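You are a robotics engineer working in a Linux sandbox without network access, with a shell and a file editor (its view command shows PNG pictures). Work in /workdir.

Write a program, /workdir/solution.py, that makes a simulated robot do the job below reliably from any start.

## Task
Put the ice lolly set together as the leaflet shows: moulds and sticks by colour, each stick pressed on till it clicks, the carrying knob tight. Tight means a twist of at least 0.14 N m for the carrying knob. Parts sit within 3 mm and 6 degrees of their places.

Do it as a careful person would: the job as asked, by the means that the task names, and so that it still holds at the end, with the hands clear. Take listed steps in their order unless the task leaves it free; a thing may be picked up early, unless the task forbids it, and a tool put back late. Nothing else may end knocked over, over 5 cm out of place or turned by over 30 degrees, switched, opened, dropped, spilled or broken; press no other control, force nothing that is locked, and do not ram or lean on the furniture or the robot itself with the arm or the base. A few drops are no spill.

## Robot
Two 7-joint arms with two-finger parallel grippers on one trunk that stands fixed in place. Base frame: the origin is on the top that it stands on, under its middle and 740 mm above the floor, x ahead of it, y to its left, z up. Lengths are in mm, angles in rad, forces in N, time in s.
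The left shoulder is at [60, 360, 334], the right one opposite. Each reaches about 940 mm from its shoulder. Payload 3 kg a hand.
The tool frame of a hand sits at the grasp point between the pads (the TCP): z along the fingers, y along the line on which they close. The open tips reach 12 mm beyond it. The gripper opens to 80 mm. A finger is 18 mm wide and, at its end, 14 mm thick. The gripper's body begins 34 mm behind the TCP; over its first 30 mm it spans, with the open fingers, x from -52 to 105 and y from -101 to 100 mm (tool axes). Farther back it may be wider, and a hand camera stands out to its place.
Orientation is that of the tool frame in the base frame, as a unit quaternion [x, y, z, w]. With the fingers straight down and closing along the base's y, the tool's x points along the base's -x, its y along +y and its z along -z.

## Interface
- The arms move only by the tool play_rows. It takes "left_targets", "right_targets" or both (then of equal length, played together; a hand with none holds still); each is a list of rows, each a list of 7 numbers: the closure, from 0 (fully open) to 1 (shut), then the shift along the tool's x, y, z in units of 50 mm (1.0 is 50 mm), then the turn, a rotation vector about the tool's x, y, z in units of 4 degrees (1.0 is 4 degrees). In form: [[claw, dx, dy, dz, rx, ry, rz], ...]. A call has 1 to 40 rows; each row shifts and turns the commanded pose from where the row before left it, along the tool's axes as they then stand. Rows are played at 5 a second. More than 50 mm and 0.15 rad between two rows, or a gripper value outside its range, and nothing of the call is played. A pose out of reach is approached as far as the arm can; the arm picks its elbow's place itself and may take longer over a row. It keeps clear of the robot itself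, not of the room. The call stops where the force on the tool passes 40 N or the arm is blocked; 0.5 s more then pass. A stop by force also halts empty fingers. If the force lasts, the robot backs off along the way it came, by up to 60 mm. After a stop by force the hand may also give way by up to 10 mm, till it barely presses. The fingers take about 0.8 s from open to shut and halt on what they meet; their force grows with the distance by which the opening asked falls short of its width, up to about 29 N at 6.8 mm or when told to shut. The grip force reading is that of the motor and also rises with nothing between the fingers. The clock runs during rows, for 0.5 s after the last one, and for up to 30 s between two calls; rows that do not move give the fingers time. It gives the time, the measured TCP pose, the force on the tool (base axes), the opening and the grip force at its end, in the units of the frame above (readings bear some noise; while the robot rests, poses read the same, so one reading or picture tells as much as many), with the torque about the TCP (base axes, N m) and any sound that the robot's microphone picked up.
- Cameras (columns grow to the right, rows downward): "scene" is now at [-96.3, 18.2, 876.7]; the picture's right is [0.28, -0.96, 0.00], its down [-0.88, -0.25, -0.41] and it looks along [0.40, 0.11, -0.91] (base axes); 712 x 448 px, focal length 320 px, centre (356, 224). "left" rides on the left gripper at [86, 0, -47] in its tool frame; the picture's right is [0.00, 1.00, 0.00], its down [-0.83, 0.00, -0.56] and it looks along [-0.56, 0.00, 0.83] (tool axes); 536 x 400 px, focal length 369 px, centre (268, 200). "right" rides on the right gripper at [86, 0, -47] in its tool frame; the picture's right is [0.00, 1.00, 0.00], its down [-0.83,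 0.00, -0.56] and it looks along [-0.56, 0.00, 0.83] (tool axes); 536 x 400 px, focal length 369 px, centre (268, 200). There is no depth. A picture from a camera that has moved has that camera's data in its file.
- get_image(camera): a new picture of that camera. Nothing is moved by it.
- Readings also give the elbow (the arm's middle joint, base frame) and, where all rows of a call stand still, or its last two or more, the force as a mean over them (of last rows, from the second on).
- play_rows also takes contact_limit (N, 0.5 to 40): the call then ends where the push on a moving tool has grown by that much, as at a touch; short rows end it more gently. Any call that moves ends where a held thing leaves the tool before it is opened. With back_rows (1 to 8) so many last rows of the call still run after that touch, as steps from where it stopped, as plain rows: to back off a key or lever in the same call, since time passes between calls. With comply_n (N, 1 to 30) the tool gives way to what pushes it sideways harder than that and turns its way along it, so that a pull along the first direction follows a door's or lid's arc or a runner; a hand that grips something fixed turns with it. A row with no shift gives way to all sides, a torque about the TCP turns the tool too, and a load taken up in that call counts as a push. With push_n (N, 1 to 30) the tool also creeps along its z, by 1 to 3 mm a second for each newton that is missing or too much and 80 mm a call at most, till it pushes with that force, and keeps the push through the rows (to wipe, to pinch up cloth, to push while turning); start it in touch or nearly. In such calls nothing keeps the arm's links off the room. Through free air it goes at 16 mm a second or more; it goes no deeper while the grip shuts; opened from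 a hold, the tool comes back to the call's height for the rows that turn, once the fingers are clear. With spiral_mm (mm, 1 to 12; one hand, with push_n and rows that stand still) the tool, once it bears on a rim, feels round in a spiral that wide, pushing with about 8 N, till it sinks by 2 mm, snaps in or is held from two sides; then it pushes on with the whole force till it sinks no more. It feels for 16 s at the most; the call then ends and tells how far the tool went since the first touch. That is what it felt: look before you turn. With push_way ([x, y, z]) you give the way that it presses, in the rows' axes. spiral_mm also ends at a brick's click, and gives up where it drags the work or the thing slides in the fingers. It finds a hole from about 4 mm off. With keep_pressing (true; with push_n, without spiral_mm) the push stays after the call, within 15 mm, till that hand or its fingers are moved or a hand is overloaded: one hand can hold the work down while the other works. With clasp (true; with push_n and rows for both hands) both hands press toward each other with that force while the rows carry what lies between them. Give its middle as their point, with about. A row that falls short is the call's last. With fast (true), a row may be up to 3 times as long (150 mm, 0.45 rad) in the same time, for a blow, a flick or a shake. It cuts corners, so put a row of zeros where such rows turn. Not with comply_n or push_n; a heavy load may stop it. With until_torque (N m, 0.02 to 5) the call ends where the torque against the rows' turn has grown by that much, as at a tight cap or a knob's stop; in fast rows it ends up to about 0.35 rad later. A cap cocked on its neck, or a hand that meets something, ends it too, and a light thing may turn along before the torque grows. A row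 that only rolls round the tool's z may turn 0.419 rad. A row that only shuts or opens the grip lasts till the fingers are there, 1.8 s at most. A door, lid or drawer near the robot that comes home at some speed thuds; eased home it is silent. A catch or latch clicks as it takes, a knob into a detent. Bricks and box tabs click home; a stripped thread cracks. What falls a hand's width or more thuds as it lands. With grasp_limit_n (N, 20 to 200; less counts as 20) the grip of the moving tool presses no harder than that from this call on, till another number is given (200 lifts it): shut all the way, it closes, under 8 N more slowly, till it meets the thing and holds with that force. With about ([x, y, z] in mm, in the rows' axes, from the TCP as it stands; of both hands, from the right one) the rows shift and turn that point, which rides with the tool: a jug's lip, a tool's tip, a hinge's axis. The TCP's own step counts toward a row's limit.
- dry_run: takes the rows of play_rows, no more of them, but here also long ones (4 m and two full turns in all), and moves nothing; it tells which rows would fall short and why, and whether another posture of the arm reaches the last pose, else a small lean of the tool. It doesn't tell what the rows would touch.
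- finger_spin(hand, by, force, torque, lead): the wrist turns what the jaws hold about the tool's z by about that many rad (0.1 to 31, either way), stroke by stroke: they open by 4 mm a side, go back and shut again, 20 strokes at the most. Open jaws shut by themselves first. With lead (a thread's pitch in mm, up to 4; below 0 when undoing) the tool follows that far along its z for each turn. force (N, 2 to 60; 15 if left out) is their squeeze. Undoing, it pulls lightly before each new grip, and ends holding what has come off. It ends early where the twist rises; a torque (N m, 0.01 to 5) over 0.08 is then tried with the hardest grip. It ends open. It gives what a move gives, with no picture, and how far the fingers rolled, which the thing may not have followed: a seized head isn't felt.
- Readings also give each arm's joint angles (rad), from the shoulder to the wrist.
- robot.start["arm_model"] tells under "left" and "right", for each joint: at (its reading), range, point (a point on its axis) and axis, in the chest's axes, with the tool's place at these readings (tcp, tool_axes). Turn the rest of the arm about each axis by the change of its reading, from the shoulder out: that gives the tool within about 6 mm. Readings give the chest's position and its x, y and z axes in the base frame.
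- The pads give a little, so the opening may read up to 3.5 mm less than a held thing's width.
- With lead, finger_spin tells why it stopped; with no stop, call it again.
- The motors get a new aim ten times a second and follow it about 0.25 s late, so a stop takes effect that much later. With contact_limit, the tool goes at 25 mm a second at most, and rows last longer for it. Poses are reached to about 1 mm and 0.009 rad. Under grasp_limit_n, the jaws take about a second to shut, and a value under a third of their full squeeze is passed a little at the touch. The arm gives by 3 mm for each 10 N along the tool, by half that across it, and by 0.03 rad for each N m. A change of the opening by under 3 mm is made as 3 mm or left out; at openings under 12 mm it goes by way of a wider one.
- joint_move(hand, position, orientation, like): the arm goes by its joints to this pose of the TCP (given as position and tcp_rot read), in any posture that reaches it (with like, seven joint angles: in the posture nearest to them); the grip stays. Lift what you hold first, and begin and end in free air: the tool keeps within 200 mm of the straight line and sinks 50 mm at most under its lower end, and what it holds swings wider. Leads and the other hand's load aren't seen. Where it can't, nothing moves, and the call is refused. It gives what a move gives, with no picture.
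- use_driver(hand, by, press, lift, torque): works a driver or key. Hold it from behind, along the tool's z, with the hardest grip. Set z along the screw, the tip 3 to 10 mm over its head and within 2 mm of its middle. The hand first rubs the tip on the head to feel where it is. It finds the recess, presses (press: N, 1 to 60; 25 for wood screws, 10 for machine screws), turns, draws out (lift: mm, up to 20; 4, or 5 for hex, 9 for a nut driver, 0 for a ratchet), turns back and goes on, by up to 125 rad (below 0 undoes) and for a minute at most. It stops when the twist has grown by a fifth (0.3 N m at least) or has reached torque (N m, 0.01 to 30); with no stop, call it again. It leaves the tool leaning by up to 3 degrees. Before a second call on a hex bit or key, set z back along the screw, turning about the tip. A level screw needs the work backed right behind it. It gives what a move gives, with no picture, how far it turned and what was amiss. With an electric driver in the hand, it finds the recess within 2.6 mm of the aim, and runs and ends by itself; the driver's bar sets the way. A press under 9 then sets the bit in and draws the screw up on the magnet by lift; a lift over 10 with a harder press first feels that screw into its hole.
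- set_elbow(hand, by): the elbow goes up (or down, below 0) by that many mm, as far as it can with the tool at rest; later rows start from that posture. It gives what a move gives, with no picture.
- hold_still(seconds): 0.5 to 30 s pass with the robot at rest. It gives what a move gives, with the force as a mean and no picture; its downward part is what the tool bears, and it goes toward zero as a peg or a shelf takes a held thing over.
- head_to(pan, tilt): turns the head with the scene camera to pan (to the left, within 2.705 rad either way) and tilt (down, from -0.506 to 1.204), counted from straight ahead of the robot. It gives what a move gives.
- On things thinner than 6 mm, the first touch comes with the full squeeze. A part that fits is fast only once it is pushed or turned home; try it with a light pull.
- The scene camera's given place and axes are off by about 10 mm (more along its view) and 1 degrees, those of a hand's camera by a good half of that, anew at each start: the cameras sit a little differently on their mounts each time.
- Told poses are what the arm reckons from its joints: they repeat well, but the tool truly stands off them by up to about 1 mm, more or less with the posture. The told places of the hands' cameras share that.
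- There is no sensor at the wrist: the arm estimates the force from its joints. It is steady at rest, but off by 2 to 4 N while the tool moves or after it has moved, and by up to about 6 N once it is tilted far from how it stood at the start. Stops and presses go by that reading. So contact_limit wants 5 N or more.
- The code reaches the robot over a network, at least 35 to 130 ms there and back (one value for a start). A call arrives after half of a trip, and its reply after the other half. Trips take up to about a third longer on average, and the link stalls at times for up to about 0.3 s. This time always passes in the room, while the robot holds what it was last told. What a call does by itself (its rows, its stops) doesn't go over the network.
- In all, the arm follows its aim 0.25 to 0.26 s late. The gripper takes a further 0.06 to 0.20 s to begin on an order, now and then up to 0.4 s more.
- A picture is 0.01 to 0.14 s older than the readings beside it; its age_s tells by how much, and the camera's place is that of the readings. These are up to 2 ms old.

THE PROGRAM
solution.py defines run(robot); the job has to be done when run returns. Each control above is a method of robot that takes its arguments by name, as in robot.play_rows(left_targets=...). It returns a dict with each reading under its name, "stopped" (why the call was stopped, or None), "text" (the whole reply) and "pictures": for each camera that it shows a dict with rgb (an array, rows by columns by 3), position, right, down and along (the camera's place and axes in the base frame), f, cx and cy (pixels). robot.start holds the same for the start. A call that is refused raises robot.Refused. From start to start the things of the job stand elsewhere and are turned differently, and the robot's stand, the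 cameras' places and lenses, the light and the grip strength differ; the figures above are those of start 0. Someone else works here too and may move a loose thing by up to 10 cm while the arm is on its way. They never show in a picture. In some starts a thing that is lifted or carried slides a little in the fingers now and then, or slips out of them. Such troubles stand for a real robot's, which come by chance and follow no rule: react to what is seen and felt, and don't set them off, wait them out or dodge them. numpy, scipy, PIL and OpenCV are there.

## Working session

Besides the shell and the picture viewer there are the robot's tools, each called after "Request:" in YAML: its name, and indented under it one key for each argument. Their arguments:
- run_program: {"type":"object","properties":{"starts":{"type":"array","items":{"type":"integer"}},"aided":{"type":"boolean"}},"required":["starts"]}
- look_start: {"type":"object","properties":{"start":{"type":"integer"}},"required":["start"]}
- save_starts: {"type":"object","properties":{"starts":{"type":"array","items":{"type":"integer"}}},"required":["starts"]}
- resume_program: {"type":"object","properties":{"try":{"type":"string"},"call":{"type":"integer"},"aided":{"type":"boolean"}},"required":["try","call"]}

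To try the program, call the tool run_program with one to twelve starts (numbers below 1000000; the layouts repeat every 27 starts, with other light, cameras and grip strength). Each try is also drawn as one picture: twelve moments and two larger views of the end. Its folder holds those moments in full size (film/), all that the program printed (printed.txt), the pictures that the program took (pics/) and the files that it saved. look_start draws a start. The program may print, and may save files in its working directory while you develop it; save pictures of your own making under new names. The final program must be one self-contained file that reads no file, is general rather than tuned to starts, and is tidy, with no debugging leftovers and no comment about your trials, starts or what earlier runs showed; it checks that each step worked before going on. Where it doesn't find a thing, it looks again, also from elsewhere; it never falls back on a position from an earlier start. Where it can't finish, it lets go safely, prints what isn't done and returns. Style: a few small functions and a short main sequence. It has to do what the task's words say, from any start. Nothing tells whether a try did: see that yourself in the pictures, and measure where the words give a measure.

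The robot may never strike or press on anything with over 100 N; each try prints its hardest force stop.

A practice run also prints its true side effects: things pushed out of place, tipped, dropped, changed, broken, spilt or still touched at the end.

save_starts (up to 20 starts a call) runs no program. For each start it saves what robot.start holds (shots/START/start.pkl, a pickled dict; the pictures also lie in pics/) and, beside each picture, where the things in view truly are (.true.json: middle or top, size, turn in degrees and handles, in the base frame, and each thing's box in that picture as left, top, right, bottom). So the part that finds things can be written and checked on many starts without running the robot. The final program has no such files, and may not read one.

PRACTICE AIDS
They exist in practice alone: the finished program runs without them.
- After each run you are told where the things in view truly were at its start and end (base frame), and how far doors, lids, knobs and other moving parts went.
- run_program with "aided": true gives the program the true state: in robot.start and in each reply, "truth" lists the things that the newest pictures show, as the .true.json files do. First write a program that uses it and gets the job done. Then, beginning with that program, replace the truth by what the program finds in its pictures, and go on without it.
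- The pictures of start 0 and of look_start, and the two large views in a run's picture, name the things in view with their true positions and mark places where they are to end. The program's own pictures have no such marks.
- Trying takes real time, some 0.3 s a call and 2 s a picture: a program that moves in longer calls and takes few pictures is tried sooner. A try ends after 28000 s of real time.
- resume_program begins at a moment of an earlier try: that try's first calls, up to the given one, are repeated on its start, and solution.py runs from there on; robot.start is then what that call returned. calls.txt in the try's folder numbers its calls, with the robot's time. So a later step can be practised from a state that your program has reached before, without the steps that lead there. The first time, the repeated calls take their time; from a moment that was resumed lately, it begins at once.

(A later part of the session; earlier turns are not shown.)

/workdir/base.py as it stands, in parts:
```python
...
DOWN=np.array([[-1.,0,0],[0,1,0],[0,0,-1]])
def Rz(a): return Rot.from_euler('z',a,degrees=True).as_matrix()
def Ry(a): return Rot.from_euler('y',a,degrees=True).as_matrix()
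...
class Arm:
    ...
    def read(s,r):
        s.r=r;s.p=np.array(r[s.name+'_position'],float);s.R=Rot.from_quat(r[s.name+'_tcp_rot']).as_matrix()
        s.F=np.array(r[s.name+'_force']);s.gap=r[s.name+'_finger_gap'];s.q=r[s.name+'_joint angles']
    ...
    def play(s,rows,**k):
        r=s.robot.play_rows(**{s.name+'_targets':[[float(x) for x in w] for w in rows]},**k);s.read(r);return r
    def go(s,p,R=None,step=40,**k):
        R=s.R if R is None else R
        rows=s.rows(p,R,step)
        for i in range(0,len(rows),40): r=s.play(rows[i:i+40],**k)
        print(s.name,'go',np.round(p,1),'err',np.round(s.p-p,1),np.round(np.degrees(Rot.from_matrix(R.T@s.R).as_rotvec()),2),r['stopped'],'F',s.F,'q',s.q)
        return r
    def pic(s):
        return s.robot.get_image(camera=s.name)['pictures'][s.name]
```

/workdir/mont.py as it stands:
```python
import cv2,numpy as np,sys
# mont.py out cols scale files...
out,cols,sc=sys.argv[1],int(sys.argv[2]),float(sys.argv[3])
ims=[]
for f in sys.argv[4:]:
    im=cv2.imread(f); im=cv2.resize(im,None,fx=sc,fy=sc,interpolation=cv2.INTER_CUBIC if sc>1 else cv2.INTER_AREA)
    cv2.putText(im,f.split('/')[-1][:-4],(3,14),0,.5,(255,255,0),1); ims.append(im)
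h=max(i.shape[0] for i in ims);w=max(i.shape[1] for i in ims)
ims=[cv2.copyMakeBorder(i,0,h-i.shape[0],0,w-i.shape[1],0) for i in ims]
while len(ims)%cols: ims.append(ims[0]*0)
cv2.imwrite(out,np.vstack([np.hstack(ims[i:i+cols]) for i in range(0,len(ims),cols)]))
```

```bash
cd /workdir; cat > kin.py <<'E'
import numpy as np
from scipy.spatial.transform import Rotation as Rot
LO=np.array([-2.862,-1.728,-2.862,0.105,-2.862,-0.576,-3.648]);HI=np.array([2.862,1.728,2.862,3.037,2.862,3.124,2.077])
def rot(axis,a):
    a=np.asarray(a,float);c,s=np.cos(a),np.sin(a);M=np.zeros(a.shape+(3,3))
    i,j=(axis+1)%3,(axis+2)%3
    M[...,axis,axis]=1;M[...,i,i]=c;M[...,j,j]=c;M[...,j,i]=s;M[...,i,j]=-s
    return M
def sign(side): return np.array([-1,1,-1,1,-1,1,-1.]) if side=='left' else np.ones(7)
def shoulder(side): return np.array([60,360. if side=='left' else -360.,334])
def fk(side,q):
    q=np.asarray(q)*sign(side);S=shoulder(side)
    R3=rot(2,q[...,0])@rot(1,q[...,1])@rot(2,q[...,2]);E=S+R3@[82.5,0,316]
    R4=R3@rot(1,q[...,3]);W=E+R4@[-82.5,0,384]
    R6=R4@rot(2,q[...,4])@rot(1,q[...,5]);P=W+R6@[-88,0,207]
    return P,R6@rot(2,q[...,6]),E,W
def ik(side,p,R,n=96):
    sg=sign(side);q7=np.linspace(LO[6],HI[6],n)*sg[6]
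    R6=R@rot(2,-q7);W=p-R6@[-88,0,207.];v=W-shoulder(side);d2=(v*v).sum(-1)
    a,b=np.hypot(82.5,316),np.hypot(82.5,384)
    with np.errstate(invalid='ignore'):
        q4=np.arccos((d2-a*a-b*b)/(2*a*b))+np.arctan2(82.5,316)+np.arctan2(82.5,384)
        u=np.einsum('nji,j->ni',rot(1,q4),[82.5,0,316])+[-82.5,0,384]
        w=np.einsum('nji,nj->ni',R6,v)
        half=np.arccos(u[:,2]/np.hypot(w[:,0],w[:,2]))
    out=[]
    for s in (1,-1):
        q6=(np.arctan2(-w[:,0],w[:,2])+s*half+1)%(2*np.pi)-1
        w5=np.einsum('nij,nj->ni',rot(1,q6),w)
        q5=np.arctan2(u[:,1],u[:,0])-np.arctan2(w5[:,1],w5[:,0]);q5=(q5+np.pi)%(2*np.pi)-np.pi
        R3=R6@rot(1,-q6)@rot(2,-q5)@rot(1,-q4)
        for t in (1,-1):
            out.append(np.stack([np.arctan2(t*R3[:,1,2],t*R3[:,0,2]),t*np.arccos(np.clip(R3[:,2,2],-1,1)),np.arctan2(t*R3[:,2,1],-t*R3[:,2,0]),q4,q5,q6,q7],1)*sg)
    q=np.vstack(out)
    return q[((q>=LO)&(q<=HI)).all(1)]
def margin(q): return np.minimum(q-LO,HI-q).min(-1)
if __name__=='__main__':
    import pickle
    for s in range(2):
        d=pickle.load(open(f'shots/{s}/start.pkl','rb'))
        for side in ('left','right'):
            P,R,E,W=fk(side,d[side+'_joint angles']);print(P-d[side+'_position'],Rot.from_matrix(R).as_quat().round(3),E-d[side+'_elbow'],d['arm_model'][side]['range'][6])
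            Q=ik(side,P,R);print(len(Q),np.abs(fk(side,Q)[0]-P).max(),np.abs(fk(side,Q)[1]-R).max())
    print(fk('left',[0.086,-1.255,1.407,3.03,1.372,1.278,0.199])[0],fk('right',[-0.293,-1.723,1.353,3.035,1.37,1.752,-0.187])[0])
    D=np.diag([-1.,1,-1])
    np.set_printoptions(linewidth=200,precision=2,suppress=True)
    for z in (65,150):
      for r in (130,160,200,240,280,320,400,600,700,750,790):
        Q=ik('right',np.array([60+r,-360,z]),D,300)
        Q=np.vstack([Q,ik('right',np.array([60+r,-360,z]),rot(2,np.pi)@D,300)])
        if len(Q):
            m=margin(Q);q=Q[m.argmax()];P,R,E,W=fk('right',q);print(z,r,len(Q),m.max().round(2),q,E.round(),W.round())
        else: print(z,r,None)
E
python3 kin.py
```

```text
[ 0.39550149 -0.25268513  0.63479885] [ 0.     1.    -0.     0.001] [-0.77434267 -0.07974172  0.16375865] [-3.64774, 2.07694]
57 5.684341886080801e-13 8.044780119842443e-16
[-0.15373174 -0.37540176 -0.04489214] [0.    1.    0.    0.001] [-0.49805095 -0.47856449  0.28216949] [-3.64774, 2.07694]
49 6.536993168992922e-13 8.946836327350383e-16
[ 0.22299496 -0.36528666 -0.13356331] [ 0.001  1.     0.001 -0.   ] [ 0.21373282 -0.34927902  0.26071487] [-3.64774, 2.07694]
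60 5.968558980384842e-13 9.82287168271867e-16
[ 0.59488339 -0.11296439  0.68483805] [0.001 1.    0.001 0.001] [-0.16114248  0.39857854  0.01398414] [-3.64774, 2.07694]
57 4.263256414560601e-13 5.490399801466594e-16
[191.98382495 133.36572507 141.34806406] [ 250.51722445 -198.52058986  178.91787217]
65 130 96 0.02 [-0.49  0.05  0.69  3.01  2.83 -0.1   0.51] [ 154. -351.  647.] [ 267. -317.  272.]
65 160 304 0.1 [-0.38  0.1   0.56  2.93  2.76 -0.14 -2.58] [ 169. -356.  642.] [ 294. -313.  272.]
65 200 504 0.21 [ 0.41  0.17 -0.59  2.82 -2.65 -0.2  -0.66] [ 189. -354.  634.] [ 329. -414.  272.]
65 240 448 0.31 [-0.47  0.25  0.64  2.71  2.55 -0.27  0.74] [ 209. -380.  624.] [ 365. -301.  272.]
65 280 584 0.24 [-0.41  0.32  0.55  2.57  2.61 -0.33  0.62] [ 230. -387.  611.] [ 412. -309.  272.]
65 320 646 0.23 [ 1.79  1.06 -1.36  2.81  1.59  1.02 -0.97] [ 76. -65. 473.] [ 330. -288.  272.]
65 400 440 0.46 [-1.56  1.08  1.32  2.58 -1.49  1.03 -2.21] [ 143. -647.  465.] [ 407. -431.  272.]
65 600 254 1.05 [-0.58  0.68  0.58  1.99 -0.6   0.65  0.39] [ 296. -460.  536.] [ 579. -394.  272.]
65 700 206 0.92 [-0.01  0.81  0.02  1.56 -0.02  0.77  0.01] [ 346. -362.  491.] [ 672. -361.  272.]
65 750 168 0.75 [-0.01  0.98  0.02  1.25 -0.02  0.91  0.01] [ 368. -362.  442.] [ 722. -361.  272.]
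65 790 98 0.55 [-0.01  1.18  0.03  0.87 -0.03  1.09  0.01] [ 384. -362.  377.] [ 762. -361.  272.]
150 130 32 0.0 [ 2.61  0.4  -2.78  3.03 -2.85 -0.5  -3.59] [  30. -309.  655.] [ 269. -398.  357.]
150 160 162 0.07 [-2.43  0.33  2.6   2.95  2.79 -0.5   0.51] [  62. -415.  656.] [ 297. -317.  357.]
150 200 160 0.07 [-2.19  0.24  2.33  2.82  2.79 -0.51  0.47] [  98. -410.  655.] [ 339. -320.  357.]
150 240 132 0.05 [ 1.77  0.17 -1.89  2.69 -2.81 -0.53 -3.55] [ 131. -316.  650.] [ 381. -395.  357.]
150 280 182 0.07 [-2.07  1.53  1.68  2.96 -1.46  1.55 -2.25] [ -20. -676.  356.] [ 285. -428.  357.]
150 320 310 0.19 [-1.93  1.47  1.67  2.84 -1.45  1.5  -2.23] [  26. -682.  374.] [ 326. -430.  357.]
150 400 334 0.43 [-1.7   1.19  1.61  2.61 -1.34  1.27 -2.27] [ 103. -661.  454.] [ 403. -427.  357.]
150 600 264 1.05 [ 0.91  0.67 -0.98  1.99  0.73  0.89 -0.47] [ 257. -217.  552.] [ 582. -320.  357.]
150 700 214 1.06 [-0.02  0.67  0.02  1.58 -0.02  0.9   0.01] [ 320. -363.  531.] [ 672. -361.  357.]
150 750 172 0.89 [-0.02  0.84  0.02  1.27 -0.02  1.03  0.01] [ 350. -363.  484.] [ 722. -361.  357.]
150 790 111 0.68 [-0.01  1.04  0.03  0.9  -0.03  1.19  0.01] [ 375. -362.  422.] [ 762. -361.  357.]
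```

```bash
cd /workdir; sed -i '/^if __name__/,$d' kin.py; cat >> base.py <<'E'
def jm(A,p,R):
    Q=ik(A.name,np.array(p,float),R,200)
    if not len(Q): print('no ik',p);return
    el=fk(A.name,Q)[2]
    c=np.abs(Q-A.q).sum(1)*.1+np.abs(Q-A.q).max(1)*.2-np.minimum(margin(Q),.5)*3-el[:,2]/300
    q=Q[c.argmin()]
    t=A.robot and A.r['t']
    r=A.robot.joint_move(hand=A.name,position=[float(x) for x in p],orientation=[float(x) for x in Rot.from_matrix(R).as_quat()],like=[float(x) for x in q]);A.read(r)
    print(A.name,'jm',np.round(p),'err',np.round(A.p-p,1),'dq',np.round(A.q-q,2),'m',margin(q).round(2),r['stopped'],round(r['t']-t,1))
    return r
def look_R(d,up=(0,0,1)):
    # tool orientation whose camera looks along d, tool x roughly toward up
    d=np.array(d,float);d/=np.linalg.norm(d);y=np.cross(d,up);y/=np.linalg.norm(y);x=np.cross(y,d)
    return np.stack([x,y,d],1)@Ry(34.2)
def view(A,target,d,dist,up=(0,0,1)):
    R=look_R(d,up);d=np.array(d,float)/np.linalg.norm(d)
    jm(A,np.array(target)-d*dist-R@[86,0,-47],R);return A.pic()
def grip(A,c,**k):
    A.claw=c;r=A.play([[c,0,0,0,0,0,0]],**k);print('grip',c,A.gap,r[A.name+'_grip_force'],A.F);return r
def truth(r): return {t['name']:t for t in (r['truth']['things'] if isinstance(r['truth'],dict) else r['truth'])}
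E
cat kin.py base.py > solution.py; cat >> solution.py <<'E'
def run(robot):
    L=Arm(robot,'left');R=Arm(robot,'right')
    T=truth(robot.start)
    L.go([480,300,400],DOWN)
    S=np.array(T['ice lolly stand']['centre'])*[1,1,0]
    R.go([560,-215,400],DOWN)
    r=jm(R,S+[0,0,300],Rz(60)@DOWN);print(r['text'][-400:])
    for a in (60,150,-30):
        jm(R,S+[0,0,150],Rz(a)@DOWN);R.pic()
    jm(R,S+[30,-80,140],Rz(60)@Ry(-20)@DOWN);R.pic()
    jm(R,S+[0,-70,110],Rz(90)@Ry(-35)@DOWN);R.pic()
    m=np.array(T['blue lolly mould']['centre'])*[1,1,0]
    jm(R,m+[0,0,200],Rz(45)@DOWN);R.pic()
    grip(R,.35)
    R.go(m+[0,0,130]);R.pic()
    R.go(m+[0,0,70],step=15)
    grip(R,1);R.pic()
    R.go(m+[0,0,200]);R.pic()
    P=np.array([380,0,330.])
    jm(R,P,Rz(0)@DOWN)
    view(L,P+[0,0,-20],[0,-1,0],150)
    view(L,P+[0,0,50],[0,-1,0],300)
    jm(R,P,Rz(90)@DOWN)
    view(L,P+[0,0,50],[0,-1,0],300)
    view(L,P+[0,0,0],[0,-1,0],150)
    robot.get_image(camera='scene')
E
```

```text
(no output)
```

Request:
run_program:
  starts: [3]
  aided: true

```text
start 3: the program crashed; ended at 33 s after 25 calls; force stops 0; side effects: il mould blue is still touched; picture: runs/005_start3/film.png
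truly, at the start (base frame, mm): ice lolly stand middle [252.0, 35.0, 32.0], turned -179.0 degrees; red lolly mould middle [348.0, 293.0, 42.0], turned -95.0 degrees; yellow lolly mould middle [274.0, 369.0, 42.0], turned -95.0 degrees; green lolly mould middle [263.0, 230.0, 42.0], turned -95.0 degrees; blue lolly mould middle [343.0, 223.0, 42.0], turned -95.0 degrees; purple lolly mould middle [354.0, 363.0, 42.0], turned -95.0 degrees; white lolly mould middle [269.0, 300.0, 42.0], turned -95.0 degrees; red lolly stick middle [266.0, -256.0, 46.0], turned -104.0 degrees; yellow lolly stick middle [379.0, -140.0, 46.0], turned -104.0 degrees; green lolly stick middle [284.0, -189.0, 46.0], turned -104.0 degrees; blue lolly stick middle [301.0, -121.0, 46.0], turned -104.0 degrees; purple lolly stick middle [361.0, -208.0, 46.0], turned -104.0 degrees; white lolly stick middle [344.0, -276.0, 46.0], turned -104.0 degrees; carrying knob middle [418.0, 287.0, 57.0], turned -95.0 degrees; bread crumbs canister middle [800.0, -100.0, 285.0], turned 19.0 degrees; ice lolly set leaflet middle [565.0, 60.0, 133.0], turned -90.0 degrees
truly, at the end (base frame, mm): ice lolly stand middle [252.0, 35.0, 32.0], turned -179.0 degrees; red lolly mould middle [348.0, 293.0, 42.0], turned -95.0 degrees; yellow lolly mould middle [274.0, 369.0, 42.0], turned -95.0 degrees; green lolly mould middle [263.0, 230.0, 42.0], turned -95.0 degrees; blue lolly mould middle [380.0, 0.0, 302.0], turned -140.0 degrees; purple lolly mould middle [354.0, 363.0, 42.0], turned -95.0 degrees; white lolly mould middle [269.0, 300.0, 42.0], turned -95.0 degrees; red lolly stick middle [266.0, -256.0, 46.0], turned -104.0 degrees; yellow lolly stick middle [379.0, -140.0, 46.0], turned -104.0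 degrees; green lolly stick middle [284.0, -189.0, 46.0], turned -104.0 degrees; blue lolly stick middle [301.0, -121.0, 46.0], turned -104.0 degrees; purple lolly stick middle [361.0, -208.0, 46.0], turned -104.0 degrees; white lolly stick middle [344.0, -276.0, 46.0], turned -104.0 degrees; carrying knob middle [418.0, 287.0, 57.0], turned -95.0 degrees; ice lolly set leaflet middle [565.0, 60.0, 133.0], turned -90.0 degrees; rice vinegar bottle middle [800.0, 250.0, 320.0], turned -11.0 degrees
 0.13, -0.02]
right_finger_gap: 80.2
right_grip_force: 0.0
right_joint angles: [0.613, -0.326, 0.49, 2.468, 0.178, 0.97, -0.065]
right_elbow: [11.0, -346.9, 656.9]
chest position: [-0.2, -0.0, 334.1]
chest axes: [[1.0, -0.0001, 0.0], [0.0001, 1.0, 0.0], [0.0, 0.0, 1.0]]
head pan, tilt: [-0.016, 1.141]
right jm [252.  35. 150.] err [-0.3  0.1  0.4] dq [ 0.13 -0.   -0.13 -0.    0.01  0.01 -0.  ] m 0.44 None 1.4
right jm [252.  35. 150.] err [-0.4  0.4 -0.3] dq [-0.24  0.    0.23 -0.   -0.01  0.    0.  ] m 0.44 None 3.0
right jm [252.  35. 150.] err [ 0.1 -0.3 -0.1] dq [-0.4   0.    0.39  0.   -0.01 -0.    0.01] m 0.43 None 5.0
right jm [282. -45. 140.] err [-0.1  0.  -0.1] dq [-0.02 -0.01  0.02  0.   -0.    0.01  0.  ] m 0.28 None 3.6
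right jm [252. -35. 110.] err [ 0.  -0.4 -0.2] dq [-0.04 -0.04  0.01  0.02  0.05  0.04 -0.09] m 0.37 None 2.3
right jm [343. 223. 200.] err [ 0.6 -0.5 -0.1] dq [-0.02 -0.    0.02  0.   -0.01 -0.    0.01] m 1.23 None 4.3
grip 0.35 52.1 0.0 [-1.1 -0.7  0.5]
right go [343. 223. 130.] err [-0.5  0.7  0.1] [0. 0. 0.] None F [-1.3 -1.1  1.9] q [1.059, 0.555, 0.066, 1.831, -0.049, 0.756, 0.367]
right go [343. 223.  70.] err [0.6 0.1 0.1] [0. 0. 0.] None F [-2.3 -2.1  2.7] q [1.059, 0.668, 0.063, 1.817, -0.061, 0.654, 0.372]
grip 1 36.5 20.8 [-2.2 -1.9  2.6]
right go [343. 223. 200.] err [-0.4 -0.1  0.3] [0. 0. 0.] None F [ 0.6 -0.7  1.2] q [1.04, 0.442, 0.089, 1.81, -0.047, 0.892, 0.365]
right jm [380.   0. 330.] err [0.  0.2 0.1] dq [-0.1   0.    0.09  0.    0.02 -0.   -0.02] m 0.74 None 1.9
Traceback (most recent call last):
  File "solution.py", line 107, in run
    view(L,P+[0,0,-20],[0,-1,0],150)
    ~~~~^^^^^^^^^^^^^^^^^^^^^^^^^^^^
  File "solution.py", line 83, in view
    jm(A,np.array(target)-d*dist-R@[86,0,-47],R);return A.pic()
    ~~^^^^^^^^^^^^^^^^^^^^^^^^^^^^^^^^^^^^^^^^^^
  File "solution.py", line 74, in jm
    r=A.robot.joint_move(hand=A.name,position=[float(x) for x in p],orientation=[float(x) for x in Rot.from_matrix(R).as_quat()],like=[float(x) for x in q]);A.read(r)
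Refused: it found no way there; nothing moved
```

```bash
cd /workdir; P=runs/005_start3/pics; ls $P | grep png | tr '\n' ' '; python3 mont.py v/a.png 3 1 $(ls $P/*right.png | tail -9); cat runs/005_start3/calls.txt | tail -5; head -3 runs/005_start3/printed.txt
```

```text
000_left.png 000_right.png 000_scene.png 006_right.png 008_right.png 011_right.png 013_right.png 016_right.png 018_right.png 022_right.png 025_right.png 028_right.png 20 29.7 s play_rows
21 29.7 s get_image
22 31.1 s play_rows
23 31.2 s get_image
24 33.0 s joint_move
left go [480 300 400] err [-0.4 -0.4  0.3] [ 0.11 -0.11  0.  ] None F [-0.6  0.   0. ] q [0.003, -0.426, 0.12, 2.33, 0.054, 1.234, 0.096]
right go [ 560 -215  400] err [ 0.   0.2 -0.8] [ 0.   -0.11 -0.11] None F [ 0.4 -2.4  0.1] q [0.162, -0.126, 0.115, 2.039, 0.014, 1.225, 0.271]
right jm [252.  35. 300.] err [-0.8 -0.2  0.3] dq [ 0.03  0.   -0.02  0.   -0.02 -0.    0.02] m 0.57 None 1.5
```

View /workdir/v/a.png

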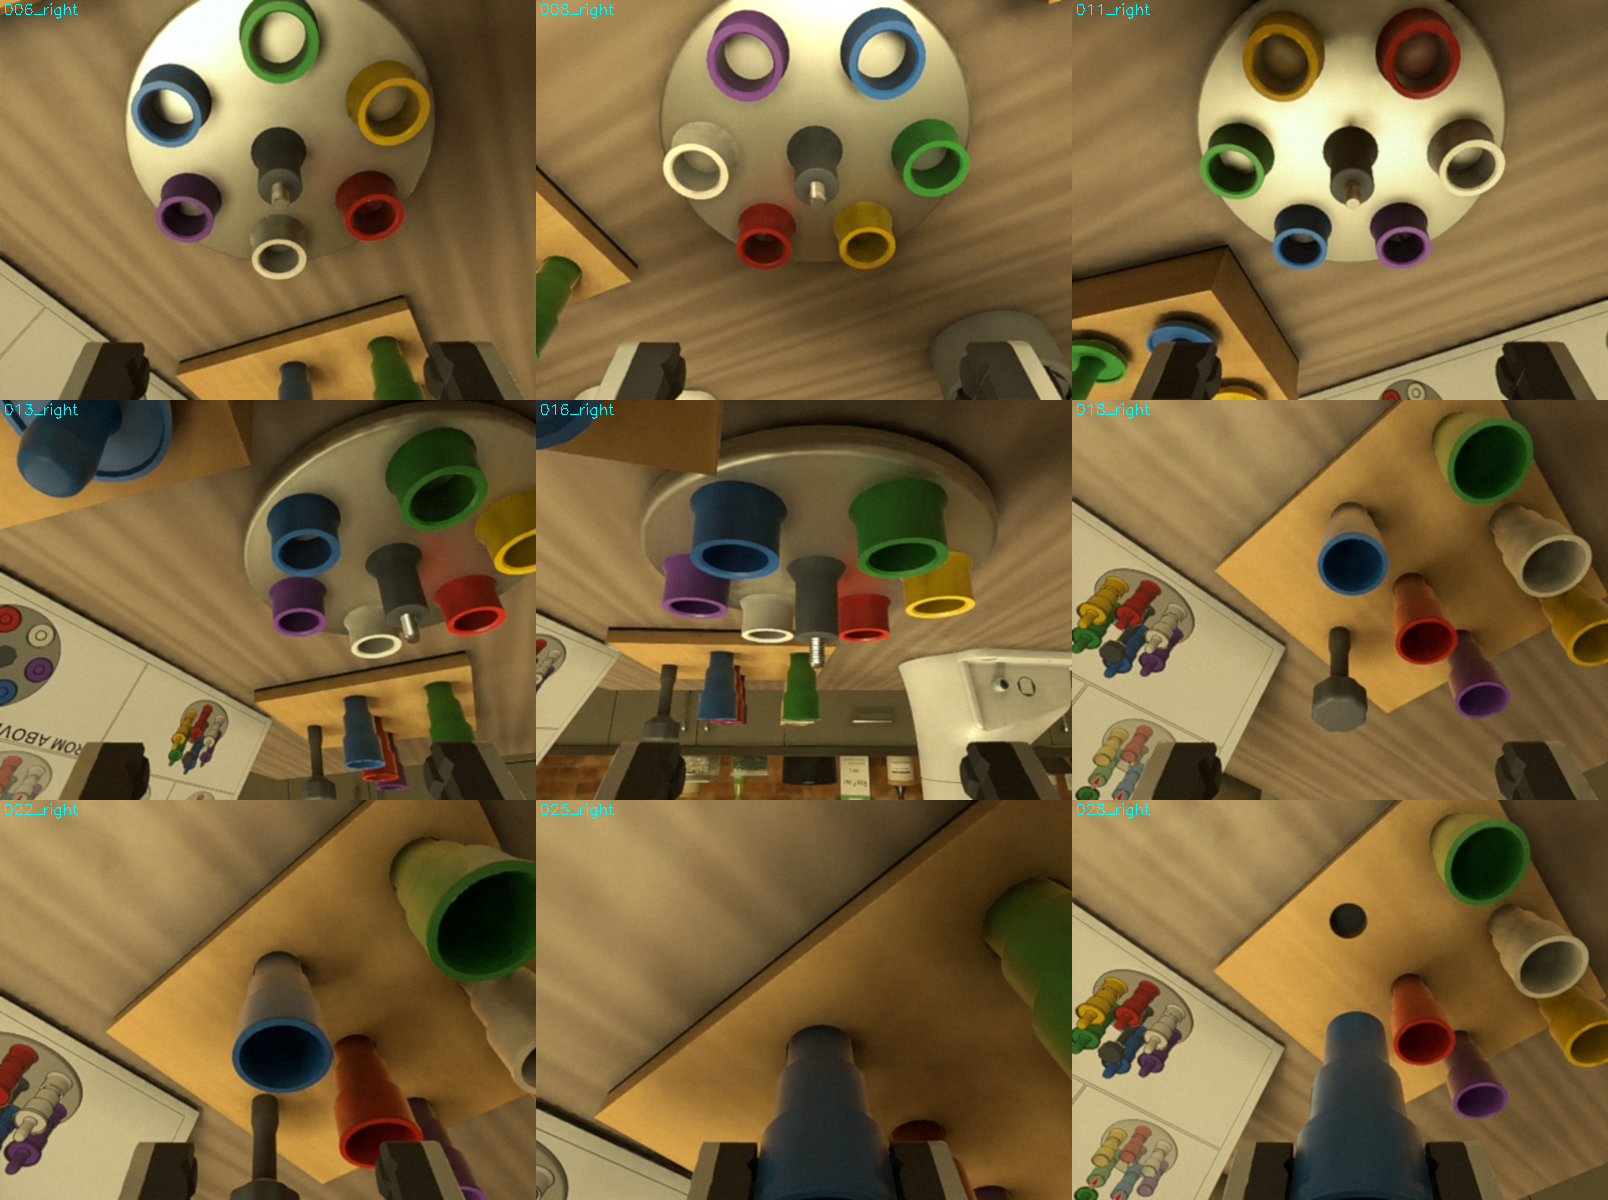

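```bash
cd /workdir; sed -i 's/def view(A,target,d,dist,up=(0,0,1))/def view(A,target,d,dist,up=(0,0,-1))/' base.py
cat kin.py base.py > solution.py; cat >> solution.py <<'E'
def run(robot):
    L=Arm(robot,'left');R=Arm(robot,'right');R.claw=1
    P=np.array([380,0,330.])
    jm(R,P,Rz(0)@DOWN)
    def v(*a):
        try: view(L,*a)
        except robot.Refused as e: print(e)
    v(P+[0,0,50],[0,-1,0],330)
    v(P+[0,0,0],[0,-1,0],230)
    v(P+[0,0,50],[0,-1,0],330)
    jm(R,P,Rz(90)@DOWN);L.pic()
    jm(R,P,Rz(-90)@DOWN);L.pic()
    v(P+[0,0,-20],[0,-1,0],170)
    v(P+[0,0,50],[0,-1,0],330)
    robot.get_image(camera='scene')
    jm(L,[480,300,400],DOWN)
    S=np.array([252,35,0.]);a=np.radians(-179+60+0)
    jm(R,S+[0,0,170],Rz(60)@DOWN);R.pic()
E
```

```text
(no output)
```

Request:
resume_program:
  try: "runs/005_start3"
  call: 24
  aided: true

```text
start 3: the program ran to its end; ended at 57 s after 18 calls; force stops 0; side effects: il mould blue is still touched; picture: runs/006_start3/film.png
truly, at the start (base frame, mm): ice lolly stand middle [252.0, 35.0, 32.0], turned -179.0 degrees; red lolly mould middle [348.0, 293.0, 42.0], turned -95.0 degrees; yellow lolly mould middle [274.0, 369.0, 42.0], turned -95.0 degrees; green lolly mould middle [263.0, 230.0, 42.0], turned -95.0 degrees; blue lolly mould middle [343.0, 223.0, 42.0], turned -95.0 degrees; purple lolly mould middle [354.0, 363.0, 42.0], turned -95.0 degrees; white lolly mould middle [269.0, 300.0, 42.0], turned -95.0 degrees; red lolly stick middle [266.0, -256.0, 46.0], turned -104.0 degrees; yellow lolly stick middle [379.0, -140.0, 46.0], turned -104.0 degrees; green lolly stick middle [284.0, -189.0, 46.0], turned -104.0 degrees; blue lolly stick middle [301.0, -121.0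, 46.0], turned -104.0 degrees; purple lolly stick middle [361.0, -208.0, 46.0], turned -104.0 degrees; white lolly stick middle [344.0, -276.0, 46.0], turned -104.0 degrees; carrying knob middle [418.0, 287.0, 57.0], turned -95.0 degrees; bread crumbs canister middle [800.0, -100.0, 285.0], turned 19.0 degrees; ice lolly set leaflet middle [565.0, 60.0, 133.0], turned -90.0 degrees
truly, at the end (base frame, mm): ice lolly stand middle [252.0, 35.0, 32.0], turned -179.0 degrees; red lolly mould middle [348.0, 293.0, 42.0], turned -95.0 degrees; yellow lolly mould middle [274.0, 369.0, 42.0], turned -95.0 degrees; green lolly mould middle [263.0, 230.0, 42.0], turned -95.0 degrees; blue lolly mould middle [251.0, 34.0, 142.0], turned -80.0 degrees; purple lolly mould middle [354.0, 363.0, 42.0], turned -95.0 degrees; white lolly mould middle [269.0, 300.0, 42.0], turned -95.0 degrees; red lolly stick middle [266.0, -256.0, 46.0], turned -104.0 degrees; green lolly stick middle [284.0, -189.0, 46.0], turned -104.0 degrees; white lolly stick middle [344.0, -276.0, 46.0], turned -104.0 degrees; carrying knob middle [418.0, 287.0, 57.0], turned -95.0 degrees; stick holder middle [322.0, -198.0, 22.0], turned -104.0 degrees; ice lolly set leaflet middle [565.0, 60.0, 133.0], turned -90.0 degrees; mould holder middle [343.0, 293.0, 15.0], turned -95.0 degrees; rice vinegar bottle middle [800.0, 250.0, 320.0], turned -11.0 degrees
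right jm [380.   0. 330.] err [0.1 0.1 0.3] dq [ 0.08  0.   -0.07  0.   -0.02 -0.    0.01] m 0.74 None 1.0
left jm [380. 243. 425.] err [ 0.1  0.2 -0.4] dq [ 0.04 -0.   -0.03  0.   -0.01 -0.02  0.01] m 0.38 None 4.5
left jm [380. 143. 375.] err [-0.6 -0.2  0.6] dq [ 0.02  0.   -0.02 -0.   -0.01 -0.    0.  ] m 0.29 None 1.2
left jm [380. 243. 425.] err [ 0.4  0.4 -0.4] dq [ 0.04  0.   -0.03  0.   -0.01 -0.02  0.01] m 0.38 None 1.3
right jm [380.   0. 330.] err [-0.3  0.3  0.1] dq [ 0.06  0.   -0.06 -0.   -0.01  0.    0.02] m 0.74 None 8.9
right jm [380.   0. 330.] err [-0.3 -0.   0.2] dq [-0.02  0.04 -0.    0.    0.03 -0.03 -0.02] m 0.46 None 4.2
it found no way there; nothing moved
left jm [380. 243. 425.] err [ 0.5 -0.1 -0.4] dq [ 0.04  0.   -0.03  0.   -0.01 -0.02  0.01] m 0.38 None 8.0
left jm [480 300 400] err [-0.4 -0.4 -0.4] dq [-0.01 -0.    0.01  0.    0.   -0.   -0.01] m 0.71 None 3.7
right jm [252.  35. 170.] err [-0.2 -0.2  0.3] dq [-0.14  0.03  0.15  0.    0.06 -0.   -0.05] m 0.44 None 9.9
```

```bash
cd /workdir; P=runs/006_start3/pics; ls $P | grep png | tr '\n' ' '; python3 mont.py v/a.png 3 1.2 $(ls $P/*left.png | grep -v 000| sed -n '1,2p;4,5p') $(ls $P/*scene.png | tail -1) $(ls $P/*right.png | tail -1)
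```

```text
034_left.png 036_left.png 038_left.png 041_left.png 043_left.png 047_left.png 048_scene.png 052_right.png 
```

View /workdir/v/a.png

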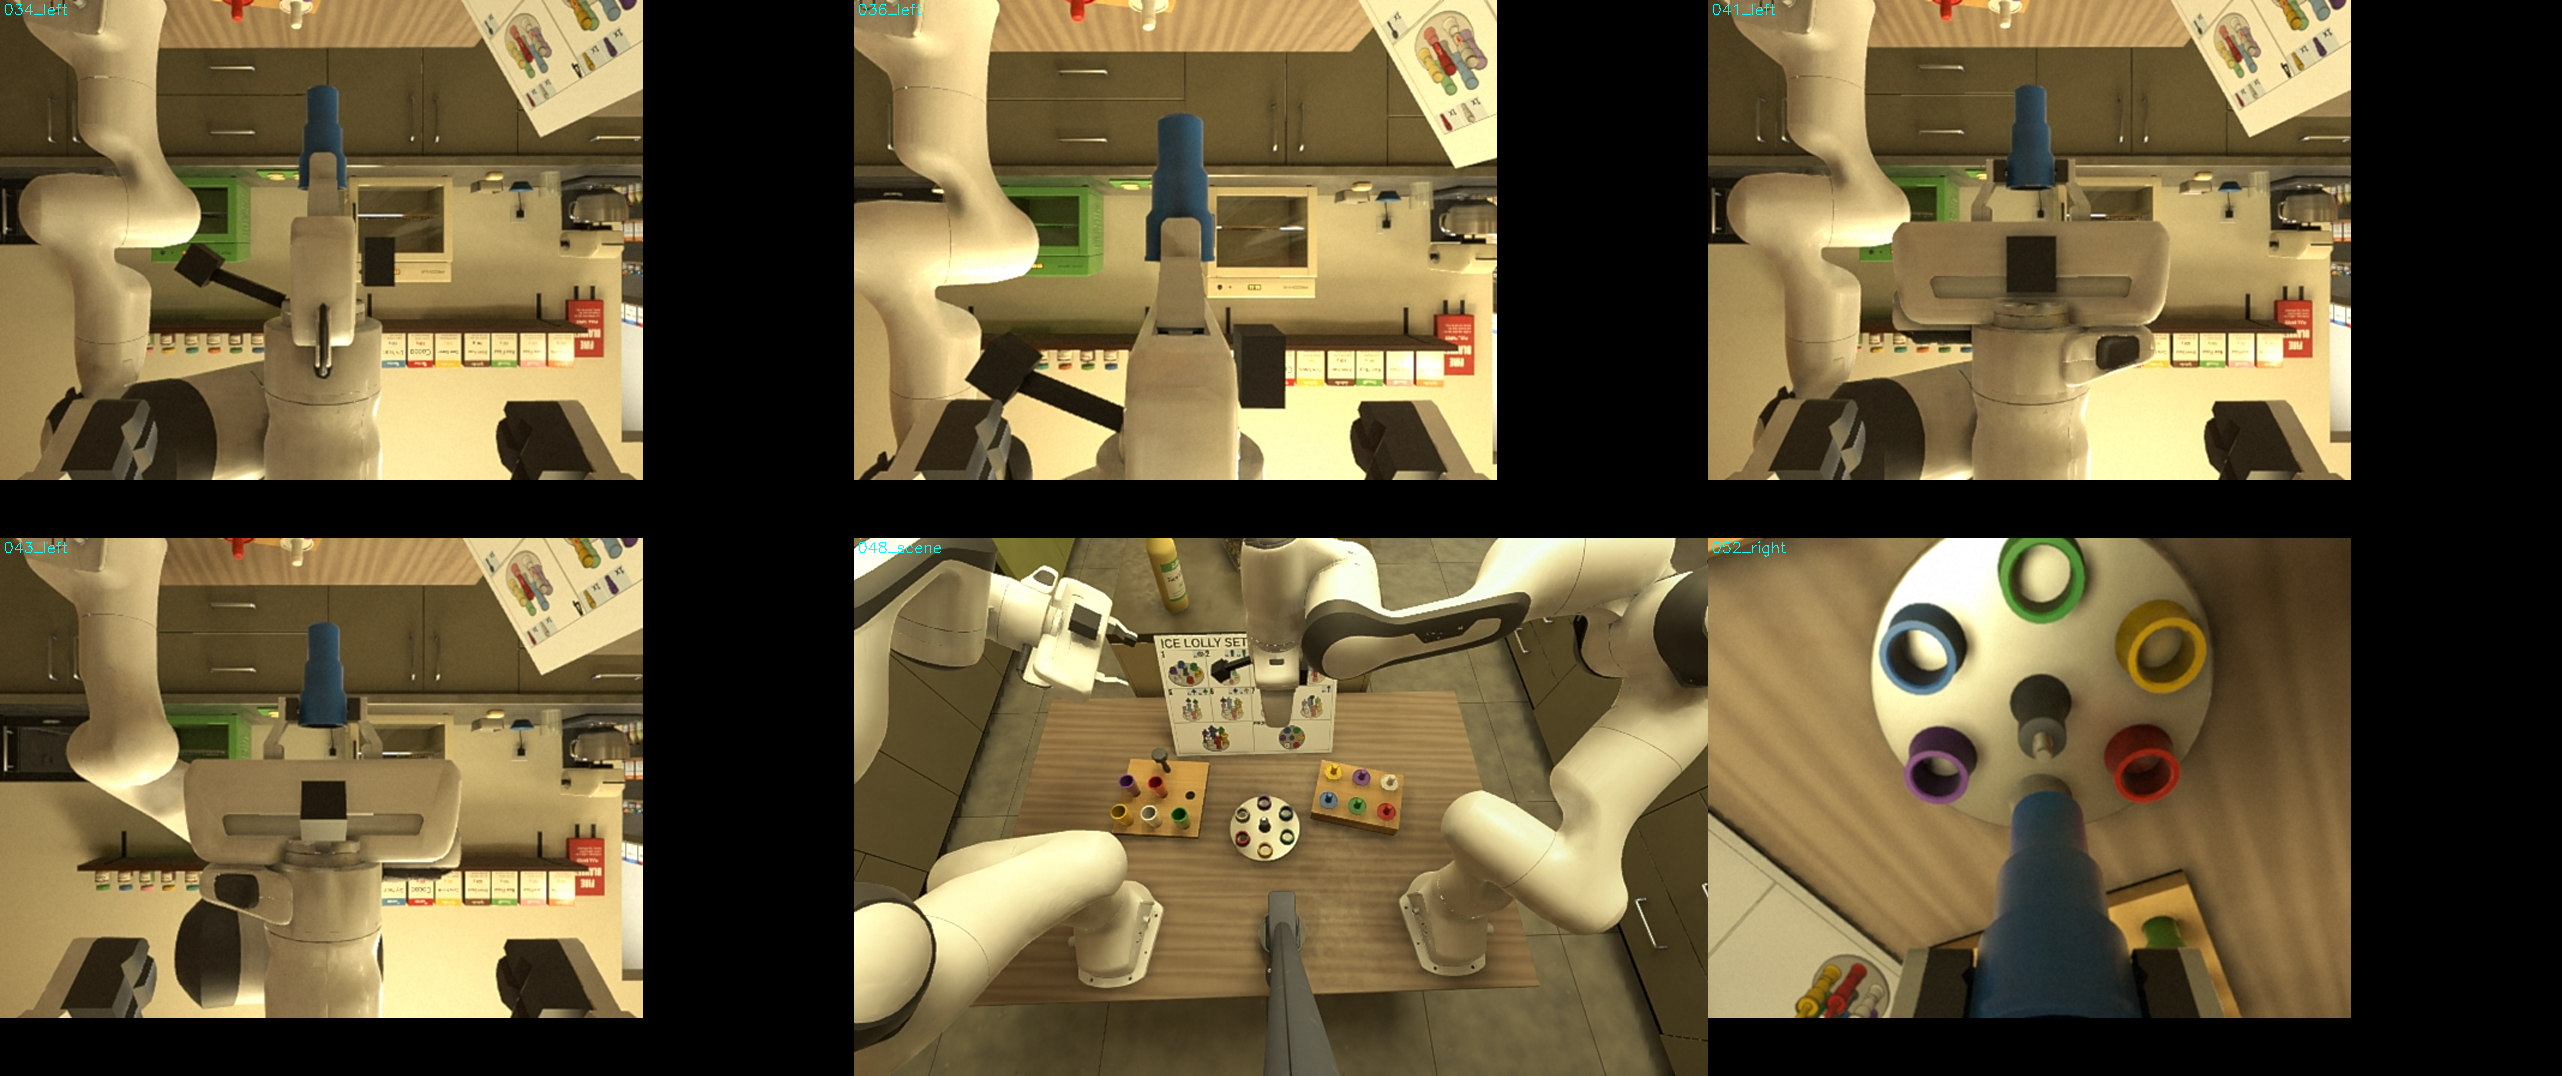

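```bash
cd /workdir
cat > vis.py <<'E'
import numpy as np, cv2
from scipy.spatial.transform import Rotation as Rot
UP=np.array([0,0,1.])
def unit(v): return v/np.maximum(np.linalg.norm(v,axis=-1,keepdims=True),1e-9)
class View:
    def __init__(s,pic,fix=np.zeros(6)):
        s.rgb=pic['rgb'];s.f=pic['f'];s.c=np.array([pic['cx'],pic['cy']])-.5
        s.told=np.array(pic['position'],float),Rot.from_matrix(np.array([pic['right'],pic['down'],pic['along']])).as_matrix()
        l=np.log(cv2.GaussianBlur(s.rgb.astype(np.float32),(0,0),.7)+12)
        s.tone=np.dstack([l[...,0]-l[...,1],l[...,2]-l[...,1],.6*l.mean(2)])
        s.correct(fix)
    def correct(s,fix):
        s.eye=s.told[0]+fix[:3]@s.told[1];s.axes=Rot.from_rotvec(np.radians(fix[3:])).as_matrix()@s.told[1];return s
    def px(s,X):
        c=(X-s.eye)@s.axes.T;return s.c+s.f*c[...,:2]/np.maximum(c[...,2:],1)
    def at(s,uv,z):
        uv=np.asarray(uv,float);d=((uv-s.c)/s.f)@s.axes[:2]+s.axes[2];return s.eye+d*((z-s.eye[2])/d[...,2:])
def sample(im,uv):
    uv=uv.astype(np.float32);return cv2.remap(im,uv[...,0],uv[...,1],cv2.INTER_LINEAR,borderMode=cv2.BORDER_REPLICATE)
def circle(c,r,n,u=np.array([1.,0,0]),v=np.array([0,1.,0])):
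    a=np.arange(n)[:,None]*2*np.pi/n
    return c+r*(np.cos(a)*u+np.sin(a)*v),np.cos(a)*v-np.sin(a)*u
def offsets(view,uv,n,reach):
    k=np.arange(-reach-1,reach+1.01,.5)
    t=sample(view.tone,uv[:,None]+k[:,None]*n[:,None])
    g=np.linalg.norm(t[:,2:]-t[:,:-2],axis=2);k=k[1:-1]
    peak=(g[:,1:-1]>=g[:,2:])&(g[:,1:-1]>g[:,:-2])
    i=(np.sqrt(g[:,1:-1])*peak*np.exp(-.5*(k[1:-1]/reach)**2*2)).argmax(1)+1;j=np.arange(len(i))
    a,b,c=g[j,i-1],g[j,i],g[j,i+1]
    return k[i]+.25*np.clip((a-c)/np.minimum(a-2*b+c,-1e-6),-1,1),b*peak[j,i-1]
def refine(model,x0,sigma,views,reach=(8,6,4,3,2,2,2),log=None):
    x0=np.array(x0,float);x=x0.copy();sigma=np.array(sigma,float)
    for r in reach:
        A=[np.diag(1/sigma)];b=[(x0-x)/sigma];res=[]
        for v in views:
            X,T,seen=model(x,v,True);uv=v.px(X);n=unit(v.px(X+T*.1)-uv)@[[0,1],[-1,0]]
            h,w=v.rgb.shape[:2];seen=seen&(uv>2).all(1)&(uv<[w-3,h-3]).all(1)
            if not seen.any(): continue
            d,g=offsets(v,uv[seen],n[seen],r)
            J=np.stack([((v.px(model(x+e,v,False)[0])-uv)*n).sum(1)[seen]/.01 for e in np.eye(len(x))*.01],1)
            w=np.sqrt(np.minimum(g/.06,1)/(1+(d/(.3*r))**2))/r
            A.append(J*w[:,None]);b.append(d*w);res.append((uv[seen],d,g))
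        x+=np.linalg.lstsq(np.vstack(A),np.concatenate(b),rcond=None)[0]
    return x,res
E
cat > dev.py <<'E'
import json,glob,cv2,numpy as np
np.set_printoptions(linewidth=200,precision=2,suppress=True)
def load(f):
    d=json.load(open(f[:-4]+'.json'));d['rgb']=cv2.imread(f)[:,:,::-1].copy();return d
def draw(v,pts,sc=2,col=(255,255,0),im=None):
    if im is None: im=cv2.resize(v.rgb[:,:,::-1],None,fx=sc,fy=sc,interpolation=cv2.INTER_CUBIC)
    for p in pts:
        if np.abs(p).max()<5000: cv2.circle(im,tuple(np.round(((p+.5)*sc-.5)*8).astype(int).tolist()),8,col,-1,cv2.LINE_AA,3)
    return im
E
cat > t1.py <<'E'
from vis import *;from dev import *
V=[View(load(f'runs/005_start3/pics/{n}_right.png')) for n in ('006','008','011','013','016')]
# rough
px=np.array([[279,258],[188,217],[166,112],[279,44],[394,110],[376,215]])
for z in (25,30,35): P=V[0].at(px,z);print(z,P.mean(0),np.linalg.norm(P-P.mean(0),axis=1),np.degrees(np.arctan2(*(P-P.mean(0))[:,[1,0]].T)))
def model(x,v,full):
    v.correct(x[3:9]);Rs,ro,ri,z,rp,zp=x[9:]
    E=[]
    for k in range(6):
        a=np.radians(x[2]+60*k);c=np.array([x[0]+Rs*np.cos(a),x[1]+Rs*np.sin(a),z])
        E+=[circle(c,ro,40),circle(c,ri,40)]
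    X=np.vstack([e[0] for e in E]);T=np.vstack([e[1] for e in E])
    return X,T,np.ones(len(X),bool)
x=np.array([252,35,-179,0,0,0,0,0,0,62,17,13,30,87,8.])
x,res=refine(model,x,[.1,.1,1,5,5,5,1,1,1,2,1,1,5,1,1],V[:3],(14,12,10,8,6,4,3,2,2,2));print(x)
x,res=refine(model,x,[5,5,1,5,5,5,1,1,1,2,1,1,5,1,1],V,(4,3,2,2,2,2));print(x,[np.median(np.abs(r[1])).round(2) for r in res])
cv2.imwrite('v/a.png',np.hstack([draw(V[i],res[i][0],1.6) for i in (0,4)]))
E
python3 t1.py
```

```text
25 [251.08  47.63  25.  ] [64.17 61.97 64.4  62.61 63.45 63.88] [  60.5     1.16  -59.23 -118.27 -179.03  121.54]
30 [249.86  45.11  30.  ] [62.31 60.17 62.54 60.79 61.61 62.03] [  60.5     1.16  -59.23 -118.27 -179.03  121.54]
35 [248.64  42.59  35.  ] [60.46 58.38 60.67 58.98 59.78 60.18] [  60.5     1.16  -59.23 -118.27 -179.03  121.54]
[ 251.99   35.02 -178.85   -1.39    0.19   -0.51   -0.51    0.01   -0.32   61.35   17.1    13.26   29.45   87.      8.  ]
[ 251.9    35.09 -178.82   -1.59    0.7    -0.03   -0.72   -0.05   -0.3    61.15   17.08   13.18   29.3    87.      8.  ] [np.float64(1.05), np.float64(1.04), np.float64(1.07), np.float64(0.72), np.float64(0.71)]
```

View /workdir/v/a.png

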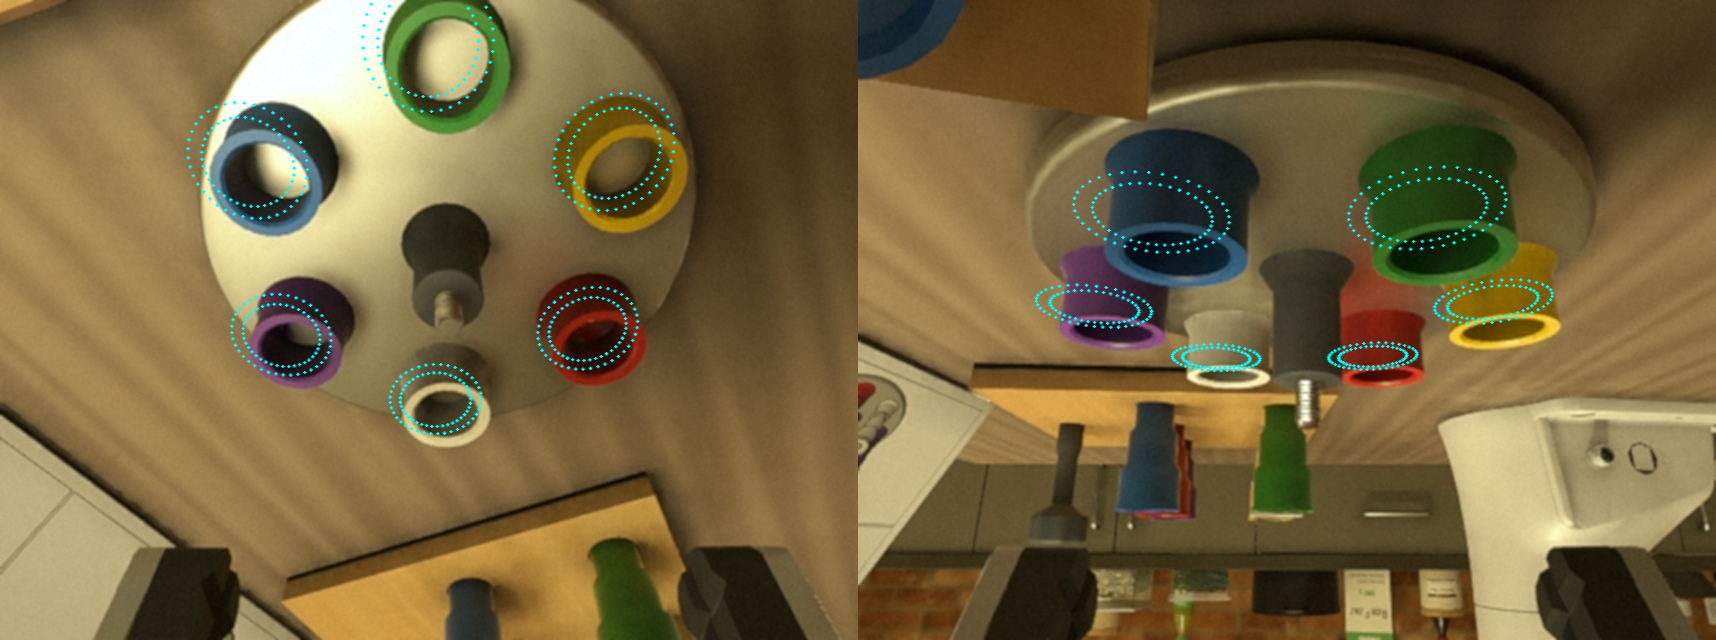

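```bash
cd /workdir; cat > t1.py <<'E'
from vis import *;from dev import *
from scipy.optimize import least_squares
V=[View(load(f'runs/005_start3/pics/{n}_right.png')) for n in ('006','008','011','013','016')]
# order: yellow, green, blue, purple, white, red (ccw from stand yaw)
PX=[[[394,110],[279,44],[166,112],[188,217],[279,258],[376,215]],
[[331,244],[400,169],[346,64],[211,66],[160,171],[228,245]],
[[209,65],[161,171],[228,247],[331,246],[400,170],[347,63]],
None,[[404,204],[366,157],[199,159],[158,207],[231,235],[327,235]]]
def f(x):
    o=[]
    for v,p in zip(V,PX):
        if p is None: continue
        v.correct(x[3:9]);a=np.radians(x[2]+60*np.arange(6))
        o.append((v.px(np.stack([x[0]+x[9]*np.cos(a),x[1]+x[9]*np.sin(a),x[10]+0*a],1))-p).ravel())
    return np.concatenate(o)
r=least_squares(f,[252,35,-179,0,0,0,0,0,0,60,35]);print(r.x,np.abs(r.fun).mean())
def model(x,v,full):
    v.correct(x[3:9]);Rs,z,ro,ri=x[9:]
    E=[]
    for k in range(6):
        a=np.radians(x[2]+60*k);c=np.array([x[0]+Rs*np.cos(a),x[1]+Rs*np.sin(a),z])
        E+=[circle(c,ro,40),circle(c,ri,40)]
    X=np.vstack([e[0] for e in E]);T=np.vstack([e[1] for e in E])
    return X,T,np.ones(len(X),bool)
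x,res=refine(model,[*r.x,16.5,13],[5,5,1,5,5,5,1,1,1,2,5,1,1],V,(4,3,3,2,2,2,2,2));print(x,[np.median(np.abs(r[1])).round(2) for r in res])
cv2.imwrite('v/a.png',np.hstack([draw(V[i],res[i][0],1.6) for i in (0,4)]))
v=V[4];c=np.array([x[0],x[1],0])
def prof(v,uv,c):
    # point on the plane through c facing the camera horizontally
    n=unit((c-v.eye)*[1,1,0]);d=((np.array(uv,float)-v.c)/v.f)@v.axes[:2]+v.axes[2];P=v.eye+d*((c-v.eye)@n)/(d@n);return np.linalg.norm((P-c)[:2]).round(1),P[2].round(1)
for n,uv in dict(studtop=(280,266),studside=(274,255),posttopside=(259,233),postside=(259,178),flare=(251,164)).items(): print(n,prof(v,uv,c))
print('plate',[np.linalg.norm(V[0].at(p,z)[:2]-c[:2]) for p in ([125,120],[435,120]) for z in (0,5,10,12)])
E
python3 t1.py
```

```text
[ 251.26   34.54 -180.77    0.9   -10.61   17.33    0.12    2.09   -0.99   54.51   28.17] 1.140488669782563
[ 250.86   34.48 -180.67   -0.38   -6.88   15.93   -0.52    1.65   -1.09   54.15   30.57   15.97   13.21] [np.float64(1.35), np.float64(1.45), np.float64(1.18), np.float64(0.86), np.float64(0.93)]
studtop (np.float64(1.3), np.float64(56.9))
studside (np.float64(3.8), np.float64(52.2))
posttopside (np.float64(10.2), np.float64(42.4))
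postside (np.float64(10.3), np.float64(16.1))
flare (np.float64(14.1), np.float64(8.8))
plate [np.float64(80.09241162385544), np.float64(78.3114083616728), np.float64(76.5970893034133), np.float64(75.93105089689213), np.float64(80.36906169753844), np.float64(78.41613978427128), np.float64(76.53153739372341), np.float64(75.79797362055936)]
```

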